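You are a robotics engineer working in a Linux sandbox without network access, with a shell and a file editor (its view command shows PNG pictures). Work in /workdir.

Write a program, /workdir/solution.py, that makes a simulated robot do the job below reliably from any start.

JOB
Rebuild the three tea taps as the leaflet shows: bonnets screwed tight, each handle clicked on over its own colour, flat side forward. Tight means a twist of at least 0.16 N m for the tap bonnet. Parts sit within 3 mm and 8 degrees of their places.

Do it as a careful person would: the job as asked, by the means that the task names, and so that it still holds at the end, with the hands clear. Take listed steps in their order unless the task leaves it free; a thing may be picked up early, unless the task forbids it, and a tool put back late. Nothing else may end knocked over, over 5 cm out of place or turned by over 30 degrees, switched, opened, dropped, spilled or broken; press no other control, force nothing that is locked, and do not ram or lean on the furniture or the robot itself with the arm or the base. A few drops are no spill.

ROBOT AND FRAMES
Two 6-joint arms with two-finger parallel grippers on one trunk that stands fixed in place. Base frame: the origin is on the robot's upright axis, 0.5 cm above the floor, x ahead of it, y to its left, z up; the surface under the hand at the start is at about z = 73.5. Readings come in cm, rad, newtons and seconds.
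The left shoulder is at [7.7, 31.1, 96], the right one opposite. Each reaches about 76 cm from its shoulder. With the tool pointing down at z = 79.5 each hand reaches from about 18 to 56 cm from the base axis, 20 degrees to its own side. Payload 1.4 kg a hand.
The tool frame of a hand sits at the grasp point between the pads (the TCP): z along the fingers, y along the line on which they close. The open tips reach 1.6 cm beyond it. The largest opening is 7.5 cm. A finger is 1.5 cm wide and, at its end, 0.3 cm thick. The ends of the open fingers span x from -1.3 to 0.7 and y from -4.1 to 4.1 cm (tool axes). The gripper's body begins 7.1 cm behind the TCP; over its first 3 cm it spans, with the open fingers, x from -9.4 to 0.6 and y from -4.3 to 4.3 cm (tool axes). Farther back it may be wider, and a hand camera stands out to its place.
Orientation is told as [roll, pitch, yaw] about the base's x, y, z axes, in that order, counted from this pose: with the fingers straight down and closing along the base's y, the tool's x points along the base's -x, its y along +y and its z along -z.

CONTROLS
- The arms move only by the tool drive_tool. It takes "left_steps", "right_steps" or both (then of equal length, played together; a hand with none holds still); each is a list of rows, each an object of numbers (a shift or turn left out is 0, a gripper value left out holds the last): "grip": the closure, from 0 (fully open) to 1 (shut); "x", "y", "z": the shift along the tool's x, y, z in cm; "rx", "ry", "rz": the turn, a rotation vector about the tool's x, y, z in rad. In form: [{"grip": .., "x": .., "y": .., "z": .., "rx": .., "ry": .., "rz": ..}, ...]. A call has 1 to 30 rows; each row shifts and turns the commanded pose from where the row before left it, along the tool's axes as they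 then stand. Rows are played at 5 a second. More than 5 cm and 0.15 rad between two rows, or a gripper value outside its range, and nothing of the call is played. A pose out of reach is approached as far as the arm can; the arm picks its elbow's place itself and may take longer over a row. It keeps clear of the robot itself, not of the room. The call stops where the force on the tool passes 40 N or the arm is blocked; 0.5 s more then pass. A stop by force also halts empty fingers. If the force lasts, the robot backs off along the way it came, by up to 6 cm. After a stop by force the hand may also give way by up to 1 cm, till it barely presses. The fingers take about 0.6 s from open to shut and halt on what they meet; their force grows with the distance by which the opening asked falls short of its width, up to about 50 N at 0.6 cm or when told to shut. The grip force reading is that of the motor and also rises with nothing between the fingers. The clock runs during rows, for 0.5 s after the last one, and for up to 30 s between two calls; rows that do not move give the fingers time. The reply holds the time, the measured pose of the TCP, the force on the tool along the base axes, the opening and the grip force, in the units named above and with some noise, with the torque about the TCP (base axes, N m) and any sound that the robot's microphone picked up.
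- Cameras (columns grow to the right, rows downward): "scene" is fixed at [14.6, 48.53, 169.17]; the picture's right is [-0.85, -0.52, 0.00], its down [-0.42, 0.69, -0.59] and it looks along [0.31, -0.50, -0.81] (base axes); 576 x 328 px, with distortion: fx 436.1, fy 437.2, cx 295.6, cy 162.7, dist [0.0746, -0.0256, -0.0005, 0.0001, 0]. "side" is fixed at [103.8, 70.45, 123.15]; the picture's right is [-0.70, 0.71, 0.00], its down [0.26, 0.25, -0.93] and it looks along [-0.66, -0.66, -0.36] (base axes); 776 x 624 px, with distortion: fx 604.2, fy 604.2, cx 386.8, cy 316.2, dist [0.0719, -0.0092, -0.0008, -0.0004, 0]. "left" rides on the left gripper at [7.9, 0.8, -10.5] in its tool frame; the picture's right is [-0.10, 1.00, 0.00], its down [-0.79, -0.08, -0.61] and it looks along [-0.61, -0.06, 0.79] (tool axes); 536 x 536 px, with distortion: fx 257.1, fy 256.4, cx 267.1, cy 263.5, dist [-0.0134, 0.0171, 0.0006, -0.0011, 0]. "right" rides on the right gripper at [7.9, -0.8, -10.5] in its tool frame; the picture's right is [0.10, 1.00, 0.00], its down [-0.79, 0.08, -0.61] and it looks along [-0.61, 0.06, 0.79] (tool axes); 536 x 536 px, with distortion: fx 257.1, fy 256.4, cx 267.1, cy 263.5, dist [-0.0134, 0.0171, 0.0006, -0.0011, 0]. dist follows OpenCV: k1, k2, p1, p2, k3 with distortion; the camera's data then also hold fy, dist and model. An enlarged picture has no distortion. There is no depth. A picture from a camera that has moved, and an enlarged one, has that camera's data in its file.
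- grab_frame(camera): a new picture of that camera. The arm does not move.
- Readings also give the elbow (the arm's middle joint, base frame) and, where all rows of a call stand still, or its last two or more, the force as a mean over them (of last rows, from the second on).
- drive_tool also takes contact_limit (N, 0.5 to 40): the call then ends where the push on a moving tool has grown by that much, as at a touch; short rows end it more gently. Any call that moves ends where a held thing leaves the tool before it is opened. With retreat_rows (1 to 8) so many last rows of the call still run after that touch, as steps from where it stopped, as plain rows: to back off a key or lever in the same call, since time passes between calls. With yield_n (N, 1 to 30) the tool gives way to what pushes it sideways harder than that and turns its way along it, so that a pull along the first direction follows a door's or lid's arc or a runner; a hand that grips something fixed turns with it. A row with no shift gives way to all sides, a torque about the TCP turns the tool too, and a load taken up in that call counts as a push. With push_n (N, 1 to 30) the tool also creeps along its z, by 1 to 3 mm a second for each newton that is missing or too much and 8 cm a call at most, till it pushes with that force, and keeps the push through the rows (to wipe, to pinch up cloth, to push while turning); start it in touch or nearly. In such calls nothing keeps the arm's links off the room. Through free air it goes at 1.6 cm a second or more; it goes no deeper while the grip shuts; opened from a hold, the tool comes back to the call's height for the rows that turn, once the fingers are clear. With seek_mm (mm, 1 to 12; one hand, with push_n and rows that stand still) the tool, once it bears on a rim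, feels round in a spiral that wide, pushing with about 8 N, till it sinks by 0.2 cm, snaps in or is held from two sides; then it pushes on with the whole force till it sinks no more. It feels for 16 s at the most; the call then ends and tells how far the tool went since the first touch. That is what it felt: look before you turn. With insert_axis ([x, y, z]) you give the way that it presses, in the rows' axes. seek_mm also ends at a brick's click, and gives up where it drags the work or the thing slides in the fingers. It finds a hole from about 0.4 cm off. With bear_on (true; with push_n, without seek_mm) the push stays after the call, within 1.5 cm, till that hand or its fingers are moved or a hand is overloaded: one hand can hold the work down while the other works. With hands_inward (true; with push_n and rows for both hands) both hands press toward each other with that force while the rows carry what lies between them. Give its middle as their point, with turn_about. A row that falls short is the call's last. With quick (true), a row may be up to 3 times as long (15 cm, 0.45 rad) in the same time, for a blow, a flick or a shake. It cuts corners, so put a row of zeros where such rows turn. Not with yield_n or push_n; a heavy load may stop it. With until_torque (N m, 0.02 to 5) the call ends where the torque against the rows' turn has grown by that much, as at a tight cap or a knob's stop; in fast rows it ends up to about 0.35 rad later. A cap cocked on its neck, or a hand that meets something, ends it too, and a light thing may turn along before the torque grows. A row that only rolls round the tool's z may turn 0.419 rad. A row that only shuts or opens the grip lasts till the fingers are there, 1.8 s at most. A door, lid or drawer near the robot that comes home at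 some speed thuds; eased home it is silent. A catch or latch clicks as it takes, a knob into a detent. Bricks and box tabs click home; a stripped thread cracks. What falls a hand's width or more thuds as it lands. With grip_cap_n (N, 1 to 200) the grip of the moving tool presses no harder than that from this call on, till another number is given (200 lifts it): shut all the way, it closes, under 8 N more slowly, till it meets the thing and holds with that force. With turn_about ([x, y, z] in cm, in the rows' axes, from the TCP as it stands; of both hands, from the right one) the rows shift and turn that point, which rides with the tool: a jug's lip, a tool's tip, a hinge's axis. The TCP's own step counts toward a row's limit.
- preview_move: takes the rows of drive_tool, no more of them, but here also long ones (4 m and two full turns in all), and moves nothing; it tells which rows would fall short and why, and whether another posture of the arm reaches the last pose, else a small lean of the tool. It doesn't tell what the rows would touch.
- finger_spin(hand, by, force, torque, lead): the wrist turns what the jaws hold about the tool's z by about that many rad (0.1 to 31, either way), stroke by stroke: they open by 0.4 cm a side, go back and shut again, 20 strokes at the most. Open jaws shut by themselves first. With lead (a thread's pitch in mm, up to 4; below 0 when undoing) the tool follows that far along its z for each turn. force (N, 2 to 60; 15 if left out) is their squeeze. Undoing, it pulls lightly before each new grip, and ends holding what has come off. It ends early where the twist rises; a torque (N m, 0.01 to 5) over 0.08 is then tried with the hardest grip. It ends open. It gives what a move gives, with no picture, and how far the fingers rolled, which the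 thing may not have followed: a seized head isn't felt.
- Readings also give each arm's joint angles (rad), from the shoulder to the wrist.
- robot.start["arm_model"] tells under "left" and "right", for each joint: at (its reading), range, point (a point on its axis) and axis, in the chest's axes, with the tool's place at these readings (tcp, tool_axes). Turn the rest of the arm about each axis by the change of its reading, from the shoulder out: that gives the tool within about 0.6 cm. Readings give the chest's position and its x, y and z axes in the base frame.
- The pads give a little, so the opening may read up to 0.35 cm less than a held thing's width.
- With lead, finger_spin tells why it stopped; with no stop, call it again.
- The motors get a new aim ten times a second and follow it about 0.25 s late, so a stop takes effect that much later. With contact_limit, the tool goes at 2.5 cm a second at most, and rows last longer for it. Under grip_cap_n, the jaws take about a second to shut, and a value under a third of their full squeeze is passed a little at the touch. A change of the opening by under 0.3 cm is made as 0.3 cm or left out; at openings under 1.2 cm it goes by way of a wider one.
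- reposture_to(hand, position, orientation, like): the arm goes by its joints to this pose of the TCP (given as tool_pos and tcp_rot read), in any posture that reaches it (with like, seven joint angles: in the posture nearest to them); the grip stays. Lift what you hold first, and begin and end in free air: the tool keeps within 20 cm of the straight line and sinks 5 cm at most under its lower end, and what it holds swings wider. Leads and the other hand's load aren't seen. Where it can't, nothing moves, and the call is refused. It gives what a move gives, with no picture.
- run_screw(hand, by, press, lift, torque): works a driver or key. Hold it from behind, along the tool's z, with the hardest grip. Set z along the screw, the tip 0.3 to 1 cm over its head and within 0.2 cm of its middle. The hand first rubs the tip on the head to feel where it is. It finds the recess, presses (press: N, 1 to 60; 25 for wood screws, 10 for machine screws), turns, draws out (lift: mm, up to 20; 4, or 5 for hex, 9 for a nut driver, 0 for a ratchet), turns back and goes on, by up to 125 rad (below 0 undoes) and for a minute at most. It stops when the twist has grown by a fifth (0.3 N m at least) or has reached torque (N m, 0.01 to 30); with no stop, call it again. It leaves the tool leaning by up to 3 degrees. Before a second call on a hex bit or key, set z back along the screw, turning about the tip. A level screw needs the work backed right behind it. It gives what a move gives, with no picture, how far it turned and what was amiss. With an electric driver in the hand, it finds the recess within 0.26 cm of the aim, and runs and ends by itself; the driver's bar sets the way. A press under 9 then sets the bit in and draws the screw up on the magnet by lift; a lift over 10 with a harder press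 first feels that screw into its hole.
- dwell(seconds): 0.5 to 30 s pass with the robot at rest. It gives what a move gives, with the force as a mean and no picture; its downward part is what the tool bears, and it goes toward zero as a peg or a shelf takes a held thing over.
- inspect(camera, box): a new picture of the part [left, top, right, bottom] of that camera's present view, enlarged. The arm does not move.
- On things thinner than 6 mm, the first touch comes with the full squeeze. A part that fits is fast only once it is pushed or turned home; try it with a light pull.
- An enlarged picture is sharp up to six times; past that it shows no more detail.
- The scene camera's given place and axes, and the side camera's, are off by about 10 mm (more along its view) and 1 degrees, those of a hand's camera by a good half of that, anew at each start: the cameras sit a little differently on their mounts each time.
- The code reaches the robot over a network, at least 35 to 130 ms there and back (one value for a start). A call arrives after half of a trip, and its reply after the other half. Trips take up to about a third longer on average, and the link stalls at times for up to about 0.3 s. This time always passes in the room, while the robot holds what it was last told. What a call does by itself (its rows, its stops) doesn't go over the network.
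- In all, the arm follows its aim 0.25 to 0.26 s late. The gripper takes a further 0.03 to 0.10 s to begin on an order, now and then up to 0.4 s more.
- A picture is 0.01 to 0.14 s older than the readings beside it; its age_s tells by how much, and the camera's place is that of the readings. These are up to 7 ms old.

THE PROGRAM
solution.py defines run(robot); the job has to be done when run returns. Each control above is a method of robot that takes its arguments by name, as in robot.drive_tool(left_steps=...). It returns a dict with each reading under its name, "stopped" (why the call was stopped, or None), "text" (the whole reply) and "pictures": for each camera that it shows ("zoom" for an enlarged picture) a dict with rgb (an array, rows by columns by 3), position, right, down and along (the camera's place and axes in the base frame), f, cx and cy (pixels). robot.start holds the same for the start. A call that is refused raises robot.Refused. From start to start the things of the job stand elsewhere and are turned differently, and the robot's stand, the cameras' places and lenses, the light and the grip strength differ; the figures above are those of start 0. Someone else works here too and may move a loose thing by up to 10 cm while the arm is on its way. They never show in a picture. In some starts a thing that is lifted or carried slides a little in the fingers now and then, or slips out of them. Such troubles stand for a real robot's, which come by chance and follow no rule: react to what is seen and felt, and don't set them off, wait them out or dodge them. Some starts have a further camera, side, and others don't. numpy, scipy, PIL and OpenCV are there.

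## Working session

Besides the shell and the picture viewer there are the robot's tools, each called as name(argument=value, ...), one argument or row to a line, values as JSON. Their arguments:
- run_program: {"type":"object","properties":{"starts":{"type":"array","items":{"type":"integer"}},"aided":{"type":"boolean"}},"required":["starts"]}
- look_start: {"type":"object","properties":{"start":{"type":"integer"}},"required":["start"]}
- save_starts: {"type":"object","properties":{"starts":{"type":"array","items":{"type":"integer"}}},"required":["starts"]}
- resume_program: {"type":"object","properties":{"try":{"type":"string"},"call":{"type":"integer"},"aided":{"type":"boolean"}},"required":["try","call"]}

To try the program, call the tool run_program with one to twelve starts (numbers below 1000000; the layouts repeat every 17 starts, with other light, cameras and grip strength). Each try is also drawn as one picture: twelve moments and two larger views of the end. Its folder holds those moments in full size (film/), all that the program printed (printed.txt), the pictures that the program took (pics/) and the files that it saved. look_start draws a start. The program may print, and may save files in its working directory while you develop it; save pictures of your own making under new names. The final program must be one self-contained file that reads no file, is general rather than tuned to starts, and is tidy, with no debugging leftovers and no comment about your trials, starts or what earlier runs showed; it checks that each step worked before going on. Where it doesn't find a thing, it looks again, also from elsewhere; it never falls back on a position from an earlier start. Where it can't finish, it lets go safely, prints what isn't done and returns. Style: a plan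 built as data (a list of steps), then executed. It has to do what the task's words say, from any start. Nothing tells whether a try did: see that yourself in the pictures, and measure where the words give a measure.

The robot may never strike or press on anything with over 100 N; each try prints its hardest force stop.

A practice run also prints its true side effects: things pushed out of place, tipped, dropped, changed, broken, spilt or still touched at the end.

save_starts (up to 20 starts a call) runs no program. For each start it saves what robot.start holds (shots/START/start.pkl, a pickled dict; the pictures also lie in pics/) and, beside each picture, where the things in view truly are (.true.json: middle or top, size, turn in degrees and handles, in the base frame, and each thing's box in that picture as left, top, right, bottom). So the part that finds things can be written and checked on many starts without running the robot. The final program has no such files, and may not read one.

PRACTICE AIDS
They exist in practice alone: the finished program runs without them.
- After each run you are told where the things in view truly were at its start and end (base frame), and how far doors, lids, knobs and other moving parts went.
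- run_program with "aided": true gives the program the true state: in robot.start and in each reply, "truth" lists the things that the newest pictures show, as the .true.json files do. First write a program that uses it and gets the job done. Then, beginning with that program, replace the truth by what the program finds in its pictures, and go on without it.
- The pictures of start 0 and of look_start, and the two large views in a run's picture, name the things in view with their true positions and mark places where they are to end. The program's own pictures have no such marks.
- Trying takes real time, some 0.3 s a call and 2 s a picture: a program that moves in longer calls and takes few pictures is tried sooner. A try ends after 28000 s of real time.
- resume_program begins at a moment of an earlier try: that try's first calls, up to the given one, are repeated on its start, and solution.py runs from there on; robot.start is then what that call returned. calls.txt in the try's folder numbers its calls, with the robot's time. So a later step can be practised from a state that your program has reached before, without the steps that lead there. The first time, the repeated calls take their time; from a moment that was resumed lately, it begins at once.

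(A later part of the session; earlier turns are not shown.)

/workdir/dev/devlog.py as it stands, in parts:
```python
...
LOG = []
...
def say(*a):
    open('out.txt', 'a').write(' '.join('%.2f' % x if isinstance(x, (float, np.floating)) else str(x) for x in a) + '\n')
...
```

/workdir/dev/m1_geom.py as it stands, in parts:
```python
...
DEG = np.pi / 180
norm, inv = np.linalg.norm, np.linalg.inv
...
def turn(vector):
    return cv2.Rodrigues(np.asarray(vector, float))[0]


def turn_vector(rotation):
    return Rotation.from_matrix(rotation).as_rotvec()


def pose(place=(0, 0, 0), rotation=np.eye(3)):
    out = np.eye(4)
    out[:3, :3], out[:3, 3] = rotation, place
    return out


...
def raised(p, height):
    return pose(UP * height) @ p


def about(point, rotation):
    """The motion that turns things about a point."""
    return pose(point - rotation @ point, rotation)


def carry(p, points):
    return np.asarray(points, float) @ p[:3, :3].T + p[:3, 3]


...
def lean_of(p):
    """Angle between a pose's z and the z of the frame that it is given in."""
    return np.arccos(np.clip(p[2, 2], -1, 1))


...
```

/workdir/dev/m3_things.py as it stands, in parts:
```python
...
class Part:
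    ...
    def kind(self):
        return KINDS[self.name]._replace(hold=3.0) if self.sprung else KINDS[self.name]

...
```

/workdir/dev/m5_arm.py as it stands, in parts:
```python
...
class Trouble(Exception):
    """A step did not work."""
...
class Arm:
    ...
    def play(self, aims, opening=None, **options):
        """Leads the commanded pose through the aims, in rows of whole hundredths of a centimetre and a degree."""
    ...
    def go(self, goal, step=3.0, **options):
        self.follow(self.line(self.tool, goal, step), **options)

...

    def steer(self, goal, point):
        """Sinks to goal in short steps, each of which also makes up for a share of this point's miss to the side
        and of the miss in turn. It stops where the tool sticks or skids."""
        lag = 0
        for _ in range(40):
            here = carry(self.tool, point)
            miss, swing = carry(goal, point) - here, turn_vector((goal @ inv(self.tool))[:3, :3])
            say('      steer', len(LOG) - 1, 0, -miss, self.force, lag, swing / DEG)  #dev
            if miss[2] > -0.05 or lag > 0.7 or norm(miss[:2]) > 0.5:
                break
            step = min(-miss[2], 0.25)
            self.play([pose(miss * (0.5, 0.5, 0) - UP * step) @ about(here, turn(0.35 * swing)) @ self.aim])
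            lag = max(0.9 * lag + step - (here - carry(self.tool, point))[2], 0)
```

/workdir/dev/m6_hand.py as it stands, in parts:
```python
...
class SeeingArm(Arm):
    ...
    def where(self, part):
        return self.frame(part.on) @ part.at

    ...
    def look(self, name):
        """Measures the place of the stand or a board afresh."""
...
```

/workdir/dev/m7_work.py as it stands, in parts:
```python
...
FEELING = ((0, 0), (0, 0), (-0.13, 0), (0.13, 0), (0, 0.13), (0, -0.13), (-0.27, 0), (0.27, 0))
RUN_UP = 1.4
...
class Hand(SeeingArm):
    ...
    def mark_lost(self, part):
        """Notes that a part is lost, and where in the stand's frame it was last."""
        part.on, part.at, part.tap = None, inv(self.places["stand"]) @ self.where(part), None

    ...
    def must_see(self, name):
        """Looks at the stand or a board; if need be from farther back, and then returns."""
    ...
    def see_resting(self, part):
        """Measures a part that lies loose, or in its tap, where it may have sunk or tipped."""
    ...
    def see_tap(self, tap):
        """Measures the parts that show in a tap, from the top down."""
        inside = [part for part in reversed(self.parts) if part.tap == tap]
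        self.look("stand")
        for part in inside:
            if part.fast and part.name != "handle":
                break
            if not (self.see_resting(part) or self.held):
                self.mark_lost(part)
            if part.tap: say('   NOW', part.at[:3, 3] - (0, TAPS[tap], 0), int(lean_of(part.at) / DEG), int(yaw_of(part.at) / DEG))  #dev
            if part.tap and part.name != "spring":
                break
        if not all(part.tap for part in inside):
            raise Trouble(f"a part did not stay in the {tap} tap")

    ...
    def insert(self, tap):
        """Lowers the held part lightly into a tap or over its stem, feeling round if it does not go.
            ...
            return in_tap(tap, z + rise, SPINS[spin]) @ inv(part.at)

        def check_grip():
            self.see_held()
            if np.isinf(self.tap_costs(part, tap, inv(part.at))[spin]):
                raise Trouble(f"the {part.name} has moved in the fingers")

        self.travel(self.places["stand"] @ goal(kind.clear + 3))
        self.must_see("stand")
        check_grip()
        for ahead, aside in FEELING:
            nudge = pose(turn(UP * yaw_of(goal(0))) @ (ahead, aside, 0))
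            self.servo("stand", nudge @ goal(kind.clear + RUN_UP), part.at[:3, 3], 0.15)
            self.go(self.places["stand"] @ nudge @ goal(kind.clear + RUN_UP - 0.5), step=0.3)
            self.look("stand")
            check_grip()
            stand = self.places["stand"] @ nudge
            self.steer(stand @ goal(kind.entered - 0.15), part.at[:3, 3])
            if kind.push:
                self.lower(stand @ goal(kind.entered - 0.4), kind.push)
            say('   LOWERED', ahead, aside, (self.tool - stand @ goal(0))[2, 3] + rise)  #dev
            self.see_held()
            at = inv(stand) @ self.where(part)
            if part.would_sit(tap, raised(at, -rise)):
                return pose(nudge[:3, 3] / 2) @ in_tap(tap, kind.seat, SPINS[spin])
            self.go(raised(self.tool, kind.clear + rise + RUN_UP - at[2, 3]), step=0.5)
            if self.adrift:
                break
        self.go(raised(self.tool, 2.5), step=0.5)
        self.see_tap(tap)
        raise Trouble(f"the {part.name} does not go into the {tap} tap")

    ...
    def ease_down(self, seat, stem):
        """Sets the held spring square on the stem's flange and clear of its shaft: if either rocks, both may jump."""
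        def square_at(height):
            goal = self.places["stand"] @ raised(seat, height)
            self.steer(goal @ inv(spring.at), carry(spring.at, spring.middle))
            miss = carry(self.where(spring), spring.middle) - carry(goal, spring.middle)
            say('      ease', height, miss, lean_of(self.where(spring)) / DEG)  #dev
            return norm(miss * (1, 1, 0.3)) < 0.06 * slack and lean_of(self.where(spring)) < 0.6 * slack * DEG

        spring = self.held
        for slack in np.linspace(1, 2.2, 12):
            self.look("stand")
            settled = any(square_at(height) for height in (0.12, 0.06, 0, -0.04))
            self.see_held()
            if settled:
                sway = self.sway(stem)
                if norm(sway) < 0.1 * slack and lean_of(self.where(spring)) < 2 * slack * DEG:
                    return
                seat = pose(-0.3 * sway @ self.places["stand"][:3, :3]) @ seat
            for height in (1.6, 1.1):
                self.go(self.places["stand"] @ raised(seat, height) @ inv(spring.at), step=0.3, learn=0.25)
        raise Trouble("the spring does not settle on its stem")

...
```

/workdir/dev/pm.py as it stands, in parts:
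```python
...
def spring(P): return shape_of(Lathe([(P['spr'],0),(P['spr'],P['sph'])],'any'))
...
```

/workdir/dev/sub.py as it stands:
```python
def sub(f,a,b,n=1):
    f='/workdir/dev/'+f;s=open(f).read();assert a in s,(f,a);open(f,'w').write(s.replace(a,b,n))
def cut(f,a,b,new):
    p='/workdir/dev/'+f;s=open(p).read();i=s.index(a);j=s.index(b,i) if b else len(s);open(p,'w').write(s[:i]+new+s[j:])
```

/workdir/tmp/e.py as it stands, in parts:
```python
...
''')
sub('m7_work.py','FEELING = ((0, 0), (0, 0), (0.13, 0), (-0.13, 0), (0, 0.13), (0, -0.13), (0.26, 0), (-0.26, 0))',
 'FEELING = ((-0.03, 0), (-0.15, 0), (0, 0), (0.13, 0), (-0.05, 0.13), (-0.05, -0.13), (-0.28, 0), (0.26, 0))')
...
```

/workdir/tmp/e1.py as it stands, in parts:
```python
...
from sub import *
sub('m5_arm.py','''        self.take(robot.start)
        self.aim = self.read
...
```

```bash
cd /workdir && python3 - <<'EOF'
import sys; sys.path.insert(0,'dev')
from sub import *
cut('m5_arm.py','    def steer(self',None,'''    def steer(self, goal, point):
        """Sinks to goal in short steps, each of which also makes up for most of this point's miss to the side
        and for a lean. It stops where the tool touches or skids."""
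        free = max(self.force[2], 0)
        for _ in range(5 + int(6 * (self.tool - goal)[2, 3])):
            here = carry(self.tool, point)
            miss, swing = carry(goal, point) - here, turn_vector((goal @ inv(self.tool))[:3, :3])
            say('      steer', len(LOG) - 1, 0, -miss, self.force, 0, swing / DEG)  #dev
            if miss[2] > -0.05 or self.force[2] > free + 3 or norm(miss[:2]) > 0.5:
                break
            swing -= np.clip(swing, -0.25 * DEG, 0.25 * DEG)
            self.play([pose((*0.7 * miss[:2], max(miss[2], -0.25))) @ about(here, turn(0.6 * swing)) @ self.aim])
''')
cut('m7_work.py','        def square_at(height)','''        spring = self.held
        for slack''','''        def square_at(height):
            goal = self.places["stand"] @ seat
            self.steer(raised(goal, height) @ inv(spring.at), carry(spring.at, spring.middle))
            miss = carry(self.where(spring), spring.middle) - carry(goal, spring.middle)
            say('      ease', height, miss, lean_of(self.where(spring)) / DEG)  #dev
            return norm(miss * (1, 1, 0.4)) < 0.065 * slack and lean_of(self.where(spring)) < 0.7 * slack * DEG

''')
sub('m7_work.py','(0.12, 0.06, 0, -0.04)','(0.12, 0.03, -0.04, -0.1)')
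cut('m7_work.py','''        self.look("stand")
        for part in inside:''','''            if part.tap: say''','''        self.must_see("stand")
        for part in inside:
            if part.fast and part.name != "handle":
                break
            if not self.see_resting(part):
                self.mark_lost(part)
''')
cut('m7_work.py','''        self.must_see("stand")
        check_grip()''','            nudge = pose(','''        for ahead, aside in FEELING:
            self.see_tap(tap)
            if self.adrift or not all(other.sits for other in self.parts if other.tap == tap):
                break
            check_grip()
''')
cut('m7_work.py','            self.go(raised(self.tool, kind.clear + rise + RUN_UP','        raise Trouble(f"the {part.name} does not go into','''            self.go(raised(self.tool, kind.clear + rise + 3 - at[2, 3]), step=0.5)
''')
EOF
sed -n '/def see_tap/,/def see_held/p;/def insert/,/def sway/p;/def ease_down/,/def press_home/p' dev/m7_work.py; OMP_NUM_THREADS=1 python3 dev/rel3.py '032_start32[45789]' '032_start33[01345]' | head -8
```

```text
    def see_tap(self, tap):
        """Measures the parts that show in a tap, from the top down."""
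        inside = [part for part in reversed(self.parts) if part.tap == tap]
        self.must_see("stand")
        for part in inside:
            if part.fast and part.name != "handle":
                break
            if not self.see_resting(part):
                self.mark_lost(part)
            if part.tap: say('   NOW', part.at[:3, 3] - (0, TAPS[tap], 0), int(lean_of(part.at) / DEG), int(yaw_of(part.at) / DEG))  #dev
            if part.tap and part.name != "spring":
                break
        if not all(part.tap for part in inside):
            raise Trouble(f"a part did not stay in the {tap} tap")

    def see_held(self):
    def insert(self, tap):
        """Lowers the held part lightly into a tap or over its stem, feeling round if it does not go.
        Gives the pose in the stand's frame at which it would be seated."""
        part, kind, rise = self.held, self.held.kind, self.rise_under(self.held, tap)
        spin = self.tap_costs(part, tap, inv(part.at)).argmin()

        def goal(z):
            return in_tap(tap, z + rise, SPINS[spin]) @ inv(part.at)

        def check_grip():
            self.see_held()
            if np.isinf(self.tap_costs(part, tap, inv(part.at))[spin]):
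                raise Trouble(f"the {part.name} has moved in the fingers")

        self.travel(self.places["stand"] @ goal(kind.clear + 3))
        for ahead, aside in FEELING:
            self.see_tap(tap)
            if self.adrift or not all(other.sits for other in self.parts if other.tap == tap):
                break
            check_grip()
            nudge = pose(turn(UP * yaw_of(goal(0))) @ (ahead, aside, 0))
            self.servo("stand", nudge @ goal(kind.clear + RUN_UP), part.at[:3, 3], 0.15)
            self.go(self.places["stand"] @ nudge @ goal(kind.clear + RUN_UP - 0.5), step=0.3)
            self.look("stand")
            check_grip()
            stand = self.places["stand"] @ nudge
            self.steer(stand @ goal(kind.entered - 0.15), part.at[:3, 3])
            if kind.push:
                self.lower(stand @ goal(kind.entered - 0.4), kind.push)
            say('   LOWERED', ahead, aside, (self.tool - stand @ goal(0))[2, 3] + rise)  #dev
            self.see_held()
            at = inv(stand) @ self.where(part)
            if part.would_sit(tap, raised(at, -rise)):
                return pose(nudge[:3, 3] / 2) @ in_tap(tap, kind.seat, SPINS[spin])
            self.go(raised(self.tool, kind.clear + rise + 3 - at[2, 3]), step=0.5)
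        raise Trouble(f"the {part.name} does not go into the {tap} tap")

    def sway(self, stem):
    def ease_down(self, seat, stem):
        """Sets the held spring square on the stem's flange and clear of its shaft: if either rocks, both may jump."""
        def square_at(height):
            goal = self.places["stand"] @ seat
            self.steer(raised(goal, height) @ inv(spring.at), carry(spring.at, spring.middle))
            miss = carry(self.where(spring), spring.middle) - carry(goal, spring.middle)
            say('      ease', height, miss, lean_of(self.where(spring)) / DEG)  #dev
            return norm(miss * (1, 1, 0.4)) < 0.065 * slack and lean_of(self.where(spring)) < 0.7 * slack * DEG

        spring = self.held
        for slack in np.linspace(1, 2.2, 12):
            self.look("stand")
            settled = any(square_at(height) for height in (0.12, 0.03, -0.04, -0.1))
            self.see_held()
            if settled:
                sway = self.sway(stem)
                if norm(sway) < 0.1 * slack and lean_of(self.where(spring)) < 2 * slack * DEG:
                    return
                seat = pose(-0.3 * sway @ self.places["stand"][:3, :3]) @ seat
            for height in (1.6, 1.1):
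                self.go(self.places["stand"] @ raised(seat, height) @ inv(spring.at), step=0.3, learn=0.25)
        raise Trouble("the spring does not settle on its stem")

    def press_home(self, plug):
30 0
tt
   0.00 n  22 fling  0  yaw>=3 0.05  >=8 0.00
   1.00 n   6 fling  0  yaw>=3 0.00  >=8 0.00
   2.00 n   2 fling  0  yaw>=3 0.00  >=8 0.00
gap
  -0.10 n   3 fling  0  yaw>=3 0.00  >=8 0.00
  -0.00 n  16 fling  0  yaw>=3 0.06  >=8 0.00
```

```bash
cd /workdir && python3 dev/build.py dev
```

```text
(no output)
```

run_program(
  starts=[348,349,350,351,352,353,354,355,356,357,358,359],
  aided=true,
)

```text
start 348: the program ran to its end; ended at 1706 s after 1594 calls; force stops 0; side effects: none; picture: runs/041_start348/film.png
truly, at the start (base frame, cm): rubber seat plug middle [41.1, 36.0, 76.3], turned -106.0 degrees; white stem middle [46.8, 34.4, 76.9], turned -106.0 degrees; steel spring middle [52.6, 32.7, 76.3], turned -106.0 degrees; rubber seat plug middle [39.5, 30.8, 76.3], turned -106.0 degrees; white stem middle [45.3, 29.1, 76.9], turned -106.0 degrees; steel spring middle [51.0, 27.4, 76.3], turned -106.0 degrees; rubber seat plug middle [38.0, 25.5, 76.3], turned -106.0 degrees; white stem middle [43.7, 23.8, 76.9], turned -106.0 degrees; steel spring middle [49.5, 22.1, 76.3], turned -106.0 degrees; tap bonnet middle [55.1, -19.9, 76.4], turned -79.0 degrees; red tap handle middle [65.5, -23.5, 78.1], turned -79.0 degrees; tap bonnet middle [56.2, -25.3, 76.4], turned -79.0 degrees; yellow tap handle middle [66.6, -28.8, 78.1], turned -79.0 degrees; tap bonnet middle [57.3, -30.7, 76.4], turned -79.0 degrees; green tap handle middle [64.4, -18.1, 78.1], turned -79.0 degrees; kitchen roll middle [55.2, 49.3, 85.6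], turned -86.0 degrees
truly, at the end (base frame, cm): rubber seat plug middle [48.9, -1.3, 82.1], turned -175.0 degrees; white stem middle [49.5, -10.8, 84.7], turned 172.0 degrees; steel spring middle [48.2, 8.2, 84.4], turned -112.0 degrees; rubber seat plug middle [48.3, 8.2, 82.1], turned -121.0 degrees; white stem middle [48.9, -1.2, 84.7], turned -160.0 degrees; steel spring middle [49.4, -10.7, 84.4], turned -159.0 degrees; rubber seat plug middle [49.5, -10.7, 82.1], turned -136.0 degrees; white stem middle [48.3, 8.3, 84.7], turned -111.0 degrees; steel spring middle [48.9, -1.3, 84.4], turned -135.0 degrees; tap bonnet middle [49.5, -10.7, 84.4], turned -62.0 degrees; red tap handle middle [48.3, 8.2, 89.2], turned -86.0 degrees; tap bonnet middle [48.3, 8.2, 84.4], turned -37.0 degrees; yellow tap handle middle [48.9, -1.2, 89.2], turned -86.0 degrees; tap bonnet middle [48.9, -1.2, 84.4], turned -25.0 degrees; green tap handle middle [49.5, -10.7, 89.2], turned -86.0 degrees; blue drain board middle [45.3, 29.1, 74.7], turned -106.0 degrees

start 349: the program ran to its end; ended at 1719 s after 1525 calls; force stops 0; side effects: none; picture: runs/041_start349/film.png
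truly, at the start (base frame, cm): rubber seat plug middle [39.2, 31.5, 76.8], turned -89.0 degrees; white stem middle [45.2, 31.6, 77.4], turned -89.0 degrees; steel spring middle [51.2, 31.8, 76.8], turned -89.0 degrees; rubber seat plug middle [39.3, 26.0, 76.8], turned -89.0 degrees; white stem middle [45.3, 26.1, 77.4], turned -89.0 degrees; steel spring middle [51.3, 26.3, 76.8], turned -89.0 degrees; rubber seat plug middle [39.4, 20.5, 76.8], turned -89.0 degrees; white stem middle [45.4, 20.6, 77.4], turned -89.0 degrees; steel spring middle [51.4, 20.8, 76.8], turned -89.0 degrees; tap bonnet middle [53.0, -23.0, 76.9], turned -96.0 degrees; red tap handle middle [61.8, -29.5, 78.6], turned -96.0 degrees; tap bonnet middle [52.4, -28.5, 76.9], turned -96.0 degrees; yellow tap handle middle [61.3, -34.9, 78.6], turned -96.0 degrees; tap bonnet middle [51.8, -33.9, 76.9], turned -96.0 degrees; green tap handle middle [62.4, -24.0, 78.6], turned -96.0 degrees; kitchen roll middle [57.8, 49.1, 86.1], turned -88.0 degrees
truly, at the end (base frame, cm): rubber seat plug middle [49.9, 8.2, 82.6], turned -116.0 degrees; white stem middle [49.9, 8.2, 85.2], turned -118.0 degrees; steel spring middle [49.9, 8.2, 84.9], turned -110.0 degrees; rubber seat plug middle [50.3, -1.3, 82.6], turned -88.0 degrees; white stem middle [50.3, -1.3, 85.2], turned -117.0 degrees; steel spring middle [50.2, -1.2, 84.9], turned -128.0 degrees; rubber seat plug middle [50.6, -10.8, 82.6], turned -119.0 degrees; white stem middle [50.6, -10.8, 85.2], turned -87.0 degrees; steel spring middle [50.7, -10.9, 84.9], turned -123.0 degrees; tap bonnet middle [50.6, -10.8, 84.9], turned -77.0 degrees; red tap handle middle [49.9, 8.2, 89.7], turned -87.0 degrees; tap bonnet middle [49.9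, 8.2, 84.9], turned -38.0 degrees; yellow tap handle middle [50.3, -1.3, 89.7], turned -88.0 degrees; tap bonnet middle [50.3, -1.3, 84.9], turned -48.0 degrees; green tap handle middle [50.6, -10.8, 89.7], turned -88.0 degrees; blue drain board middle [45.3, 26.1, 75.2], turned -89.0 degrees

start 350: the program ran to its end; ended at 1763 s after 1600 calls; force stops 0; side effects: none; picture: runs/041_start350/film.png
truly, at the start (base frame, cm): rubber seat plug middle [52.1, 29.7, 76.5], turned -102.0 degrees; white stem middle [58.0, 28.5, 77.1], turned -102.0 degrees; steel spring middle [63.9, 27.4, 76.5], turned -102.0 degrees; rubber seat plug middle [51.0, 24.4, 76.5], turned -102.0 degrees; white stem middle [56.9, 23.2, 77.1], turned -102.0 degrees; steel spring middle [62.8, 22.0, 76.5], turned -102.0 degrees; rubber seat plug middle [49.9, 19.0, 76.5], turned -102.0 degrees; white stem middle [55.8, 17.8, 77.1], turned -102.0 degrees; steel spring middle [61.7, 16.6, 76.5], turned -102.0 degrees; tap bonnet middle [42.5, -26.3, 76.6], turned -115.0 degrees; red tap handle middle [48.7, -35.3, 78.3], turned -115.0 degrees; tap bonnet middle [40.1, -31.3, 76.6], turned -115.0 degrees; yellow tap handle middle [46.4, -40.3, 78.3], turned -115.0 degrees; tap bonnet middle [37.8, -36.3, 76.6], turned -115.0 degrees; green tap handle middle [51.1, -30.4, 78.3], turned -115.0 degrees; kitchen roll middle [62.6, 45.9, 85.8], turned -93.0 degrees
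truly, at the end (base frame, cm): rubber seat plug middle [50.5, -13.1, 82.3], turned -153.0 degrees; white stem middle [51.3, 5.9, 84.9], turned -53.0 degrees; steel spring middle [51.3, 5.9, 84.6], turned -112.0 degrees; rubber seat plug middle [50.9, -3.6, 82.3], turned -144.0 degrees; white stem middle [50.5, -13.1, 84.9], turned -143.0 degrees; steel spring middle [50.4, -13.0, 84.6], turned -145.0 degrees; rubber seat plug middle [51.4, 5.9, 82.3], turned -123.0 degrees; white stem middle [50.9, -3.6, 84.9], turned -134.0 degrees; steel spring middle [50.9, -3.6, 84.6], turned -133.0 degrees; tap bonnet middle [51.3, 5.9, 84.6], turned -101.0 degrees; red tap handle middle [51.3, 5.9, 89.3], turned -92.0 degrees; tap bonnet middle [50.9, -3.6, 84.6], turned -103.0 degrees; yellow tap handle middle [50.9, -3.6, 89.3], turned -92.0 degrees; tap bonnet middle [50.5, -13.1, 84.6], turned -92.0 degrees; green tap handle middle [50.5, -13.1, 89.3], turned -92.0 degrees; blue peg board middle [44.7, -33.4, 75.2], turned -115.0 degrees

start 351: the program ran to its end; ended at 1987 s after 1598 calls; force stops 0; side effects: none; picture: runs/041_start351/film.png
truly, at the start (base frame, cm): rubber seat plug middle [54.9, 26.5, 75.7], turned -97.0 degrees; white stem middle [60.9, 25.8, 76.4], turned -97.0 degrees; steel spring middle [66.9, 25.1, 75.7], turned -97.0 degrees; rubber seat plug middle [54.3, 21.0, 75.7], turned -97.0 degrees; white stem middle [60.3, 20.3, 76.4], turned -97.0 degrees; steel spring middle [66.2, 19.6, 75.7], turned -97.0 degrees; rubber seat plug middle [53.7, 15.6, 75.7], turned -97.0 degrees; white stem middle [59.6, 14.9, 76.4], turned -97.0 degrees; steel spring middle [65.6, 14.2, 75.7], turned -97.0 degrees; tap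 bonnet middle [41.5, -29.1, 75.8], turned -113.0 degrees; red tap handle middle [48.1, -37.9, 77.5], turned -113.0 degrees; tap bonnet middle [39.4, -34.2, 75.8], turned -113.0 degrees; yellow tap handle middle [46.0, -42.9, 77.5], turned -113.0 degrees; tap bonnet middle [37.2, -39.2, 75.8], turned -113.0 degrees; green tap handle middle [50.3, -32.8, 77.5], turned -113.0 degrees; blue peg board middle [44.0, -36.1, 74.4], turned -113.0 degrees
truly, at the end (base frame, cm): rubber seat plug middle [49.6, -15.8, 81.5], turned -132.0 degrees; white stem middle [32.1, 16.1, 74.3], turned -54.0 degrees; steel spring middle [31.9, 16.0, 74.3], turned -57.0 degrees; rubber seat plug middle [50.2, -6.3, 81.5], turned -124.0 degrees; white stem middle [50.3, -6.3, 84.2], turned -124.0 degrees; steel spring middle [50.4, -6.2, 83.8], turned -134.0 degrees; rubber seat plug middle [51.0, 3.2, 81.6], turned -114.0 degrees; white stem middle [51.0, 3.2, 84.2], turned -116.0 degrees; steel spring middle [51.0, 3.2, 83.9], turned -114.0 degrees; tap bonnet middle [51.0, 3.3, 83.9], turned -87.0 degrees; red tap handle middle [51.0, 3.3, 88.6], turned -94.0 degrees; tap bonnet middle [50.3, -6.2, 83.9], turned -94.0 degrees; yellow tap handle middle [50.3, -6.2, 88.6], turned -94.0 degrees; tap bonnet middle [32.1, -16.6, 75.0], turned -71.0 degrees; green tap handle middle [50.3, -32.8, 77.5], turned -113.0 degrees; blue peg board middle [43.9, -36.1, 74.4], turned -113.0 degrees
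Giving up on a step: a part did not stay in the green tap
Not done: fit green bonnet
Not done: tighten green bonnet
Not done: fit green handle
Not done: click green handle

start 352: the program ran to its end; ended at 1582 s after 1475 calls; force stops 0; side effects: none; picture: runs/041_start352/film.png
truly, at the start (base frame, cm): rubber seat plug middle [53.2, 30.0, 76.8], turned -73.0 degrees; white stem middle [58.9, 31.8, 77.4], turned -73.0 degrees; steel spring middle [64.7, 33.6, 76.8], turned -73.0 degrees; rubber seat plug middle [54.9, 24.8, 76.8], turned -73.0 degrees; white stem middle [60.6, 26.6, 77.4], turned -73.0 degrees; steel spring middle [66.3, 28.4, 76.8], turned -73.0 degrees; rubber seat plug middle [56.5, 19.5, 76.8], turned -73.0 degrees; white stem middle [62.2, 21.3, 77.4], turned -73.0 degrees; steel spring middle [68.0, 23.1, 76.8], turned -73.0 degrees; tap bonnet middle [37.6, -25.7, 76.9], turned -89.0 degrees; red tap handle middle [47.2, -31.1, 78.6], turned -89.0 degrees; tap bonnet middle [37.7, -31.2, 76.9], turned -89.0 degrees; yellow tap handle middle [47.2, -36.6, 78.6], turned -89.0 degrees; tap bonnet middle [37.7, -36.7, 76.9], turned -89.0 degrees; green tap handle middle [47.1, -25.6, 78.6], turned -89.0 degrees; blue peg board middle [42.7, -31.1, 75.5], turned -89.0 degrees
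truly, at the end (base frame, cm): rubber seat plug middle [50.5, -2.8, 82.6], turned -112.0 degrees; white stem middle [50.5, -2.8, 85.2], turned -123.0 degrees; steel spring middle [50.4, -2.7, 84.9], turned -119.0 degrees; rubber seat plug middle [50.7, -12.2, 82.6], turned -110.0 degrees; white stem middle [50.6, -12.2, 85.2], turned -121.0 degrees; steel spring middle [50.7, -12.3, 84.9], turned -119.0 degrees; rubber seat plug middle [50.2, 6.8, 82.6], turned -90.0 degrees; white stem middle [50.2, 6.8, 85.2], turned -99.0 degrees; steel spring middle [50.3, 6.8, 84.9], turned -108.0 degrees; tap bonnet middle [50.3, 6.8, 84.9], turned -111.0 degrees; red tap handle middle [50.3, 6.8, 89.6], turned -89.0 degrees; tap bonnet middle [50.5, -2.7, 84.9], turned -99.0 degrees; yellow tap handle middle [50.5, -2.7, 89.6], turned -89.0 degrees; tap bonnet middle [50.7, -12.2, 84.9], turned -54.0 degrees; green tap handle middle [50.7, -12.2, 89.6], turned -89.0 degrees; blue peg board middle [42.6, -31.1, 75.5], turned -89.0 degrees

start 353: the program ran to its end; ended at 1889 s after 1633 calls; force stops 0; side effects: none; picture: runs/041_start353/film.png
truly, at the start (base frame, cm): rubber seat plug middle [47.9, 24.7, 75.8], turned -61.0 degrees; white stem middle [53.2, 27.6, 76.5], turned -61.0 degrees; steel spring middle [58.4, 30.5, 75.8], turned -61.0 degrees; rubber seat plug middle [50.6, 19.9, 75.8], turned -61.0 degrees; white stem middle [55.9, 22.8, 76.5], turned -61.0 degrees; steel spring middle [61.1, 25.7, 75.8], turned -61.0 degrees; rubber seat plug middle [53.3, 15.1, 75.8], turned -61.0 degrees; white stem middle [58.5, 18.0, 76.5], turned -61.0 degrees; steel spring middle [63.8, 20.9, 75.8], turned -61.0 degrees; tap bonnet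 middle [52.0, -22.4, 75.9], turned -89.0 degrees; red tap handle middle [61.7, -27.7, 77.6], turned -89.0 degrees; tap bonnet middle [52.2, -27.9, 75.9], turned -89.0 degrees; yellow tap handle middle [61.8, -33.2, 77.6], turned -89.0 degrees; tap bonnet middle [52.3, -33.4, 75.9], turned -89.0 degrees; green tap handle middle [61.5, -22.2, 77.6], turned -89.0 degrees; kitchen roll middle [62.4, 45.3, 85.1], turned -91.0 degrees
truly, at the end (base frame, cm): rubber seat plug middle [52.1, 5.0, 81.6], turned -82.0 degrees; white stem middle [51.9, -4.5, 84.3], turned -102.0 degrees; steel spring middle [51.6, -14.0, 83.9], turned -112.0 degrees; rubber seat plug middle [51.9, -4.5, 81.6], turned -90.0 degrees; white stem middle [51.7, -14.1, 84.3], turned -102.0 degrees; steel spring middle [51.9, -4.6, 83.9], turned -120.0 degrees; rubber seat plug middle [51.8, -14.0, 81.6], turned -92.0 degrees; tap bonnet middle [51.7, -14.0, 83.9], turned -71.0 degrees; red tap handle middle [52.1, 5.0, 88.7], turned -91.0 degrees; tap bonnet middle [52.1, 5.0, 84.0], turned -47.0 degrees; yellow tap handle middle [51.9, -4.5, 88.7], turned -90.0 degrees; tap bonnet middle [51.9, -4.5, 84.0], turned -42.0 degrees; green tap handle middle [51.7, -14.0, 88.7], turned -92.0 degrees; kitchen roll middle [62.4, 45.3, 85.1], turned -91.0 degrees; blue peg board middle [57.0, -27.8, 74.5], turned -89.0 degrees; blue drain board middle [55.9, 22.8, 74.2], turned -61.0 degrees

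start 354: the program ran to its end; ended at 1781 s after 1540 calls; force stops 0; side effects: none; picture: runs/041_start354/film.png
truly, at the start (base frame, cm): rubber seat plug middle [40.7, 32.8, 75.3], turned -47.0 degrees; white stem middle [45.1, 36.9, 75.9], turned -47.0 degrees; steel spring middle [49.5, 41.0, 75.3], turned -47.0 degrees; rubber seat plug middle [44.4, 28.8, 75.3], turned -47.0 degrees; white stem middle [48.8, 32.9, 75.9], turned -47.0 degrees; steel spring middle [53.2, 36.9, 75.3], turned -47.0 degrees; rubber seat plug middle [48.2, 24.7, 75.3], turned -47.0 degrees; white stem middle [52.6, 28.8, 75.9], turned -47.0 degrees; steel spring middle [57.0, 32.9, 75.3], turned -47.0 degrees; tap bonnet middle [50.2, -17.7, 75.4], turned -100.0 degrees; red tap handle middle [58.7, -24.7, 77.1], turned -100.0 degrees; tap bonnet middle [49.3, -23.1, 75.4], turned -100.0 degrees; yellow tap handle middle [57.8, -30.1, 77.1], turned -100.0 degrees; tap bonnet middle [48.4, -28.5, 75.4], turned -100.0 degrees; green tap handle middle [59.6, -19.3, 77.1], turned -100.0 degrees; kitchen roll middle [55.6, 54.0, 84.6], turned -84.0 degrees
truly, at the end (base frame, cm): rubber seat plug middle [50.5, 12.7, 81.1], turned -74.0 degrees; white stem middle [50.5, 12.7, 83.7], turned -85.0 degrees; steel spring middle [50.6, 12.7, 83.4], turned -122.0 degrees; rubber seat plug middle [51.5, 3.3, 81.1], turned -73.0 degrees; white stem middle [51.5, 3.2, 83.7], turned -97.0 degrees; steel spring middle [52.5, -6.2, 83.4], turned -117.0 degrees; rubber seat plug middle [52.5, -6.2, 81.1], turned -74.0 degrees; white stem middle [52.5, -6.2, 83.7], turned -93.0 degrees; steel spring middle [51.5, 3.2, 83.4], turned -122.0 degrees; tap bonnet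 middle [50.5, 12.7, 83.4], turned -94.0 degrees; red tap handle middle [50.5, 12.7, 88.1], turned -84.0 degrees; tap bonnet middle [52.5, -6.2, 83.4], turned -83.0 degrees; yellow tap handle middle [51.5, 3.3, 88.1], turned -83.0 degrees; tap bonnet middle [51.5, 3.3, 83.4], turned -83.0 degrees; green tap handle middle [52.5, -6.2, 88.1], turned -84.0 degrees; blue drain board middle [48.8, 32.9, 73.7], turned -47.0 degrees

start 355: the program ran to its end; ended at 1702 s after 1525 calls; force stops 0; side effects: none; picture: runs/041_start355/film.png
truly, at the start (base frame, cm): rubber seat plug middle [50.6, 37.0, 76.6], turned -117.0 degrees; white stem middle [55.9, 34.3, 77.2], turned -117.0 degrees; steel spring middle [61.3, 31.5, 76.6], turned -117.0 degrees; rubber seat plug middle [48.1, 32.1, 76.6], turned -117.0 degrees; white stem middle [53.4, 29.4, 77.2], turned -117.0 degrees; steel spring middle [58.7, 26.6, 76.6], turned -117.0 degrees; rubber seat plug middle [45.5, 27.2, 76.6], turned -117.0 degrees; white stem middle [50.9, 24.5, 77.2], turned -117.0 degrees; steel spring middle [56.2, 21.7, 76.6], turned -117.0 degrees; tap bonnet middle [55.4, -23.4, 76.7], turned -93.0 degrees; red tap handle middle [64.7, -29.3, 78.4], turned -93.0 degrees; tap bonnet middle [55.2, -28.9, 76.7], turned -93.0 degrees; yellow tap handle middle [64.5, -34.8, 78.4], turned -93.0 degrees; tap bonnet middle [55.0, -34.4, 76.7], turned -93.0 degrees; green tap handle middle [64.9, -23.8, 78.4], turned -93.0 degrees; kitchen roll middle [56.6, 49.9, 85.9], turned -86.0 degrees
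truly, at the end (base frame, cm): rubber seat plug middle [50.8, -10.0, 82.4], turned 158.0 degrees; white stem middle [49.6, 9.0, 85.0], turned 177.0 degrees; steel spring middle [49.7, 8.9, 84.7], turned -115.0 degrees; rubber seat plug middle [50.3, -0.6, 82.4], turned -156.0 degrees; steel spring middle [50.9, -10.1, 84.7], turned -155.0 degrees; rubber seat plug middle [49.6, 9.0, 82.4], turned -131.0 degrees; white stem middle [50.3, -0.6, 85.0], turned -145.0 degrees; tap bonnet middle [50.8, -10.0, 84.7], turned -78.0 degrees; red tap handle middle [49.7, 8.9, 89.4], turned -86.0 degrees; tap bonnet middle [49.7, 8.9, 84.7], turned -44.0 degrees; yellow tap handle middle [50.3, -0.6, 89.4], turned -87.0 degrees; tap bonnet middle [50.3, -0.6, 84.7], turned -42.0 degrees; green tap handle middle [50.8, -10.0, 89.4], turned -87.0 degrees; kitchen roll middle [56.6, 49.9, 85.9], turned -86.0 degrees; blue drain board middle [53.4, 29.4, 75.0], turned -117.0 degrees; blue peg board middle [60.0, -29.1, 75.3], turned -93.0 degrees

start 356: the program ran to its end; ended at 1679 s after 1478 calls; force stops 0; side effects: none; picture: runs/041_start356/film.png
truly, at the start (base frame, cm): rubber seat plug middle [49.3, 36.0, 75.6], turned -99.0 degrees; white stem middle [55.2, 35.1, 76.2], turned -99.0 degrees; steel spring middle [61.1, 34.2, 75.6], turned -99.0 degrees; rubber seat plug middle [48.4, 30.6, 75.6], turned -99.0 degrees; white stem middle [54.4, 29.7, 76.2], turned -99.0 degrees; steel spring middle [60.3, 28.8, 75.6], turned -99.0 degrees; rubber seat plug middle [47.6, 25.1, 75.6], turned -99.0 degrees; white stem middle [53.5, 24.2, 76.2], turned -99.0 degrees; steel spring middle [59.5, 23.3, 75.6], turned -99.0 degrees; tap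 bonnet middle [46.0, -23.0, 75.7], turned -83.0 degrees; red tap handle middle [56.1, -27.3, 77.4], turned -83.0 degrees; tap bonnet middle [46.7, -28.5, 75.7], turned -83.0 degrees; yellow tap handle middle [56.8, -32.8, 77.4], turned -83.0 degrees; tap bonnet middle [47.4, -34.0, 75.7], turned -83.0 degrees; green tap handle middle [55.4, -21.9, 77.4], turned -83.0 degrees; kitchen roll middle [58.3, 50.9, 84.9], turned -87.0 degrees
truly, at the end (base frame, cm): rubber seat plug middle [52.1, -9.0, 81.4], turned -165.0 degrees; white stem middle [52.1, -9.0, 84.0], turned -152.0 degrees; steel spring middle [51.2, 9.9, 83.7], turned -107.0 degrees; rubber seat plug middle [51.6, 0.5, 81.4], turned -139.0 degrees; white stem middle [51.6, 0.4, 84.0], turned -135.0 degrees; steel spring middle [52.1, -9.1, 83.7], turned -146.0 degrees; rubber seat plug middle [51.1, 10.0, 81.4], turned -117.0 degrees; white stem middle [51.1, 10.0, 84.0], turned -116.0 degrees; steel spring middle [51.6, 0.5, 83.7], turned -123.0 degrees; tap bonnet middle [52.1, -9.0, 83.7], turned -73.0 degrees; red tap handle middle [51.1, 9.9, 88.4], turned -87.0 degrees; tap bonnet middle [51.6, 0.5, 83.7], turned -71.0 degrees; yellow tap handle middle [51.6, 0.5, 88.4], turned -86.0 degrees; tap bonnet middle [51.1, 9.9, 83.7], turned -64.0 degrees; green tap handle middle [52.1, -9.0, 88.4], turned -87.0 degrees; blue peg board middle [51.6, -27.9, 74.3], turned -83.0 degrees

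start 357: the program ran to its end; ended at 1683 s after 1525 calls; force stops 0; side effects: none; picture: runs/041_start357/film.png
truly, at the start (base frame, cm): rubber seat plug middle [45.0, 25.1, 75.9], turned -89.0 degrees; white stem middle [51.0, 25.2, 76.5], turned -89.0 degrees; steel spring middle [57.0, 25.2, 75.9], turned -89.0 degrees; rubber seat plug middle [45.1, 19.6, 75.9], turned -89.0 degrees; white stem middle [51.1, 19.7, 76.5], turned -89.0 degrees; steel spring middle [57.1, 19.7, 75.9], turned -89.0 degrees; rubber seat plug middle [45.1, 14.1, 75.9], turned -89.0 degrees; white stem middle [51.1, 14.2, 76.5], turned -89.0 degrees; steel spring middle [57.1, 14.2, 75.9], turned -89.0 degrees; tap bonnet middle [50.8, -27.1, 76.0], turned -61.0 degrees; red tap handle middle [61.7, -27.3, 77.7], turned -61.0 degrees; tap bonnet middle [53.4, -31.9, 76.0], turned -61.0 degrees; yellow tap handle middle [64.4, -32.1, 77.7], turned -61.0 degrees; tap bonnet middle [56.0, -36.7, 76.0], turned -61.0 degrees; green tap handle middle [59.1, -22.5, 77.7], turned -61.0 degrees; kitchen roll middle [60.6, 46.2, 85.2], turned -91.0 degrees
truly, at the end (base frame, cm): rubber seat plug middle [50.3, -3.7, 81.7], turned -120.0 degrees; white stem middle [50.2, -13.2, 84.3], turned -128.0 degrees; steel spring middle [50.0, -13.2, 84.0], turned -140.0 degrees; rubber seat plug middle [50.5, 5.8, 81.7], turned -94.0 degrees; white stem middle [50.3, -3.7, 84.3], turned -113.0 degrees; steel spring middle [50.3, -3.7, 84.0], turned -121.0 degrees; rubber seat plug middle [50.1, -13.2, 81.7], turned -116.0 degrees; white stem middle [50.5, 5.8, 84.3], turned -102.0 degrees; steel spring middle [50.4, 5.8, 84.0], turned -121.0 degrees; tap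 bonnet middle [50.4, 5.8, 84.0], turned -20.0 degrees; red tap handle middle [50.4, 5.8, 88.8], turned -91.0 degrees; tap bonnet middle [50.3, -3.7, 84.0], turned -24.0 degrees; yellow tap handle middle [50.3, -3.7, 88.8], turned -91.0 degrees; tap bonnet middle [50.1, -13.2, 84.0], turned -71.0 degrees; green tap handle middle [50.1, -13.2, 88.8], turned -92.0 degrees; kitchen roll middle [60.6, 46.2, 85.2], turned -91.0 degrees

start 358: the program ran to its end; ended at 1747 s after 1589 calls; force stops 0; side effects: none; picture: runs/041_start358/film.png
truly, at the start (base frame, cm): rubber seat plug middle [46.1, 24.6, 75.7], turned -95.0 degrees; white stem middle [52.1, 24.1, 76.3], turned -95.0 degrees; steel spring middle [58.0, 23.5, 75.7], turned -95.0 degrees; rubber seat plug middle [45.6, 19.2, 75.7], turned -95.0 degrees; white stem middle [51.5, 18.6, 76.3], turned -95.0 degrees; steel spring middle [57.5, 18.0, 75.7], turned -95.0 degrees; rubber seat plug middle [45.0, 13.7, 75.7], turned -95.0 degrees; white stem middle [51.0, 13.1, 76.3], turned -95.0 degrees; steel spring middle [57.0, 12.6, 75.7], turned -95.0 degrees; tap bonnet middle [39.4, -31.0, 75.8], turned -115.0 degrees; red tap handle middle [45.7, -40.0, 77.5], turned -115.0 degrees; tap bonnet middle [37.1, -36.0, 75.8], turned -115.0 degrees; yellow tap handle middle [43.3, -45.0, 77.5], turned -115.0 degrees; tap bonnet middle [34.7, -41.0, 75.8], turned -115.0 degrees; green tap handle middle [48.0, -35.0, 77.5], turned -115.0 degrees; blue peg board middle [41.6, -38.1, 74.4], turned -115.0 degrees
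truly, at the end (base frame, cm): rubber seat plug middle [50.8, -8.5, 81.5], turned -126.0 degrees; white stem middle [50.8, -8.5, 84.1], turned -137.0 degrees; steel spring middle [49.5, -17.9, 83.8], turned -145.0 degrees; rubber seat plug middle [52.0, 1.0, 81.5], turned -115.0 degrees; white stem middle [52.0, 1.0, 84.1], turned -116.0 degrees; steel spring middle [50.8, -8.5, 83.8], turned -126.0 degrees; rubber seat plug middle [49.6, -18.0, 81.5], turned -139.0 degrees; white stem middle [49.6, -17.9, 84.1], turned -116.0 degrees; steel spring middle [52.0, 1.1, 83.8], turned -115.0 degrees; tap bonnet middle [52.0, 1.0, 83.8], turned -23.0 degrees; red tap handle middle [52.0, 1.0, 88.5], turned -97.0 degrees; tap bonnet middle [50.8, -8.5, 83.8], turned -20.0 degrees; yellow tap handle middle [50.8, -8.5, 88.5], turned -97.0 degrees; tap bonnet middle [49.7, -17.9, 83.8], turned -68.0 degrees; green tap handle middle [49.7, -17.9, 88.5], turned -97.0 degrees; blue peg board middle [41.5, -38.1, 74.4], turned -115.0 degrees

start 359: the program ran to its end; ended at 1705 s after 1573 calls; force stops 0; side effects: none; picture: runs/041_start359/film.png
truly, at the start (base frame, cm): rubber seat plug middle [45.9, 28.8, 75.2], turned -92.0 degrees; white stem middle [51.9, 28.6, 75.8], turned -92.0 degrees; steel spring middle [57.9, 28.5, 75.2], turned -92.0 degrees; rubber seat plug middle [45.7, 23.3, 75.2], turned -92.0 degrees; white stem middle [51.7, 23.1, 75.8], turned -92.0 degrees; steel spring middle [57.7, 23.0, 75.2], turned -92.0 degrees; rubber seat plug middle [45.6, 17.8, 75.2], turned -92.0 degrees; white stem middle [51.6, 17.6, 75.8], turned -92.0 degrees; steel spring middle [57.6, 17.5, 75.2], turned -92.0 degrees; tap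 bonnet middle [54.0, -26.2, 75.3], turned -103.0 degrees; red tap handle middle [62.0, -33.7, 77.0], turned -103.0 degrees; tap bonnet middle [52.7, -31.6, 75.3], turned -103.0 degrees; yellow tap handle middle [60.7, -39.1, 77.0], turned -103.0 degrees; tap bonnet middle [51.5, -37.0, 75.3], turned -103.0 degrees; green tap handle middle [63.2, -28.4, 77.0], turned -103.0 degrees; kitchen roll middle [62.7, 43.0, 84.5], turned -93.0 degrees
truly, at the end (base frame, cm): rubber seat plug middle [51.3, 3.0, 81.0], turned -122.0 degrees; white stem middle [50.8, -6.4, 83.6], turned -134.0 degrees; steel spring middle [50.4, -16.0, 83.3], turned -122.0 degrees; rubber seat plug middle [50.8, -6.5, 81.0], turned -123.0 degrees; white stem middle [51.3, 3.0, 83.6], turned -110.0 degrees; steel spring middle [51.3, 3.0, 83.3], turned 114.0 degrees; rubber seat plug middle [50.4, -15.9, 81.0], turned -142.0 degrees; white stem middle [50.4, -16.0, 83.6], turned -126.0 degrees; tap bonnet middle [50.8, -6.5, 83.3], turned -82.0 degrees; red tap handle middle [51.3, 3.0, 88.1], turned -93.0 degrees; tap bonnet middle [51.3, 3.0, 83.3], turned -61.0 degrees; yellow tap handle middle [50.8, -6.5, 88.1], turned -93.0 degrees; tap bonnet middle [50.4, -15.9, 83.3], turned -75.0 degrees; green tap handle middle [50.4, -15.9, 88.1], turned -93.0 degrees; blue drain board middle [51.7, 23.1, 73.6], turned -91.0 degrees; kitchen roll middle [62.7, 43.0, 84.5], turned -93.0 degrees
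```

```bash
cd /workdir; python3 dev/rec.py '041_*' 900 | grep -v "^==" ; python3 dev/steer.py '041_*' | cut -c1-150; python3 dev/feel.py '041_*'; grep -n "^STEP" runs/041_start351/out.txt | sed -n 17,21p
```

```text
155 seat plug r: thud169 <170 stem slipped out fingers> ?ste [1@184 .46 5°] [5@204 .74 98°] l4/48/0.4
1062 fit bonnet g: now8.8/9° <1082 bonnet does not go> l3/48/1.4 <1107 a part did not stay> ?spr now8.8/8° <1154 bonnet does not go> l3/58/1.7 <1183 fingers missed stem> now8.91/9° <1196 bonnet does not go> l3/48/1.3 <1222 a part did not stay> LAY100/99/-4 LAY1.2/0/0
72 fit plug y: <77 plug not where> ?plu [1@95 .79 0°] l1/33/0.3
511 fit spring y: <516 spring not where> ?spr [1@534 .54 2°] l8/38/0.6
plug 36 lateral rms 0.090 p99 0.22 turn rms [0.23 0.27 0.15] max lag [0. 0. 0. 0. 0. 0.] retries 0
   early 350 55 [-0.08  0.02  0.15  0.  ] ['0', '0', '9.12']
stem 75 lateral rms 0.096 p99 0.30 turn rms [0.22 0.27 0.12] max lag [0. 0. 0. 0. 0. 0.] retries 0
   early 348 211 [ 0.13 -0.07  0.38  0.  ] ['0', '0', '11.21']
   early 348 319 [ 0.06 -0.08  0.43  0.  ] ['0', '0', '8.92']
   early 348 380 [ 0.05 -0.02  0.4   0.  ] ['0', '0', '8.93']
   early 349 177 [ 0.05 -0.12  0.5   0.  ] ['0', '0', '11.04']
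   early 349 330 [ 0.07 -0.07  0.36  0.  ] ['0', '0', '8.92']
   early 351 174 [ 0.06 -0.07  0.08  0.  ] ['0', '0', '11.02']
   early 351 263 [ 0.16 -0.17  0.33  0.  ] ['0', '0', '10.43']
   early 352 415 [ 0.07 -0.02  0.41  0.  ] ['0', '0', '8.87']
   early 354 230 [ 0.12 -0.08  0.46  0.  ] ['0', '0', '11.20']
   early 354 334 [ 0.03 -0.04  0.37  0.  ] ['0', '0', '8.94']
   early 355 287 [ 0.28 -0.17  0.63  0.  ] ['0', '0', '9.51']
   early 355 404 [ 0.23 -0.09  0.41  0.  ] ['0', '0', '8.95']
   early 356 235 [ 0.22 -0.12  0.18  0.  ] ['0', '0', '11.15']
   early 357 324 [ 0.07 -0.17  0.34  0.  ] ['0', '0', '8.84']
   early 358 382 [ 0.12 -0.1   0.5   0.  ] ['0', '0', '8.95']
   early 358 437 [ 0.01 -0.04  0.21  0.  ] ['0', '0', '8.72']
   early 359 183 [ 0.09 -0.13  0.27  0.  ] ['0', '0', '11.15']
   early 359 275 [ 0.21 -0.21  0.56  0.  ] ['0', '0', '8.89']
   early 359 360 [0.1  0.03 0.42 0.  ] ['0', '0', '8.92']
spring 36 lateral rms 0.087 p99 0.23 turn rms [0.21 0.24 0.14] max lag [0. 0. 0. 0. 0. 0.] retries 0
bonnet 35 lateral rms 0.092 p99 0.27 turn rms [0.18 0.24 0.13] max lag [0. 0. 0. 0. 0. 0.] retries 0
handle 35 lateral rms 0.085 p99 0.19 turn rms [0.22 0.25 0.2 ] max lag [0. 0. 0. 0. 0. 0.] retries 0
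ease rounds Counter({2: 19, 1: 10, 3: 5, 5: 2}) sway checks Counter({1: 35, 2: 1})
plug {('0', '0'): '36/36'} []
stem {('0', '0'): '36/37'} [9.51]
spring {('0', '0'): '36/36'} []
bonnet {('0', '0'): '36/36'} []
handle {('0', '0'): '35/35'} []
805:STEP 16 call 898 tighten bonnet yellow attempt 0
912:STEP 17 call 1062 fit bonnet green attempt 0
929:STEP 17 call 1083 fit bonnet green attempt 1
944:STEP 17 call 1108 fit bonnet green attempt 2
984:STEP 17 call 1155 fit bonnet green attempt 3
```

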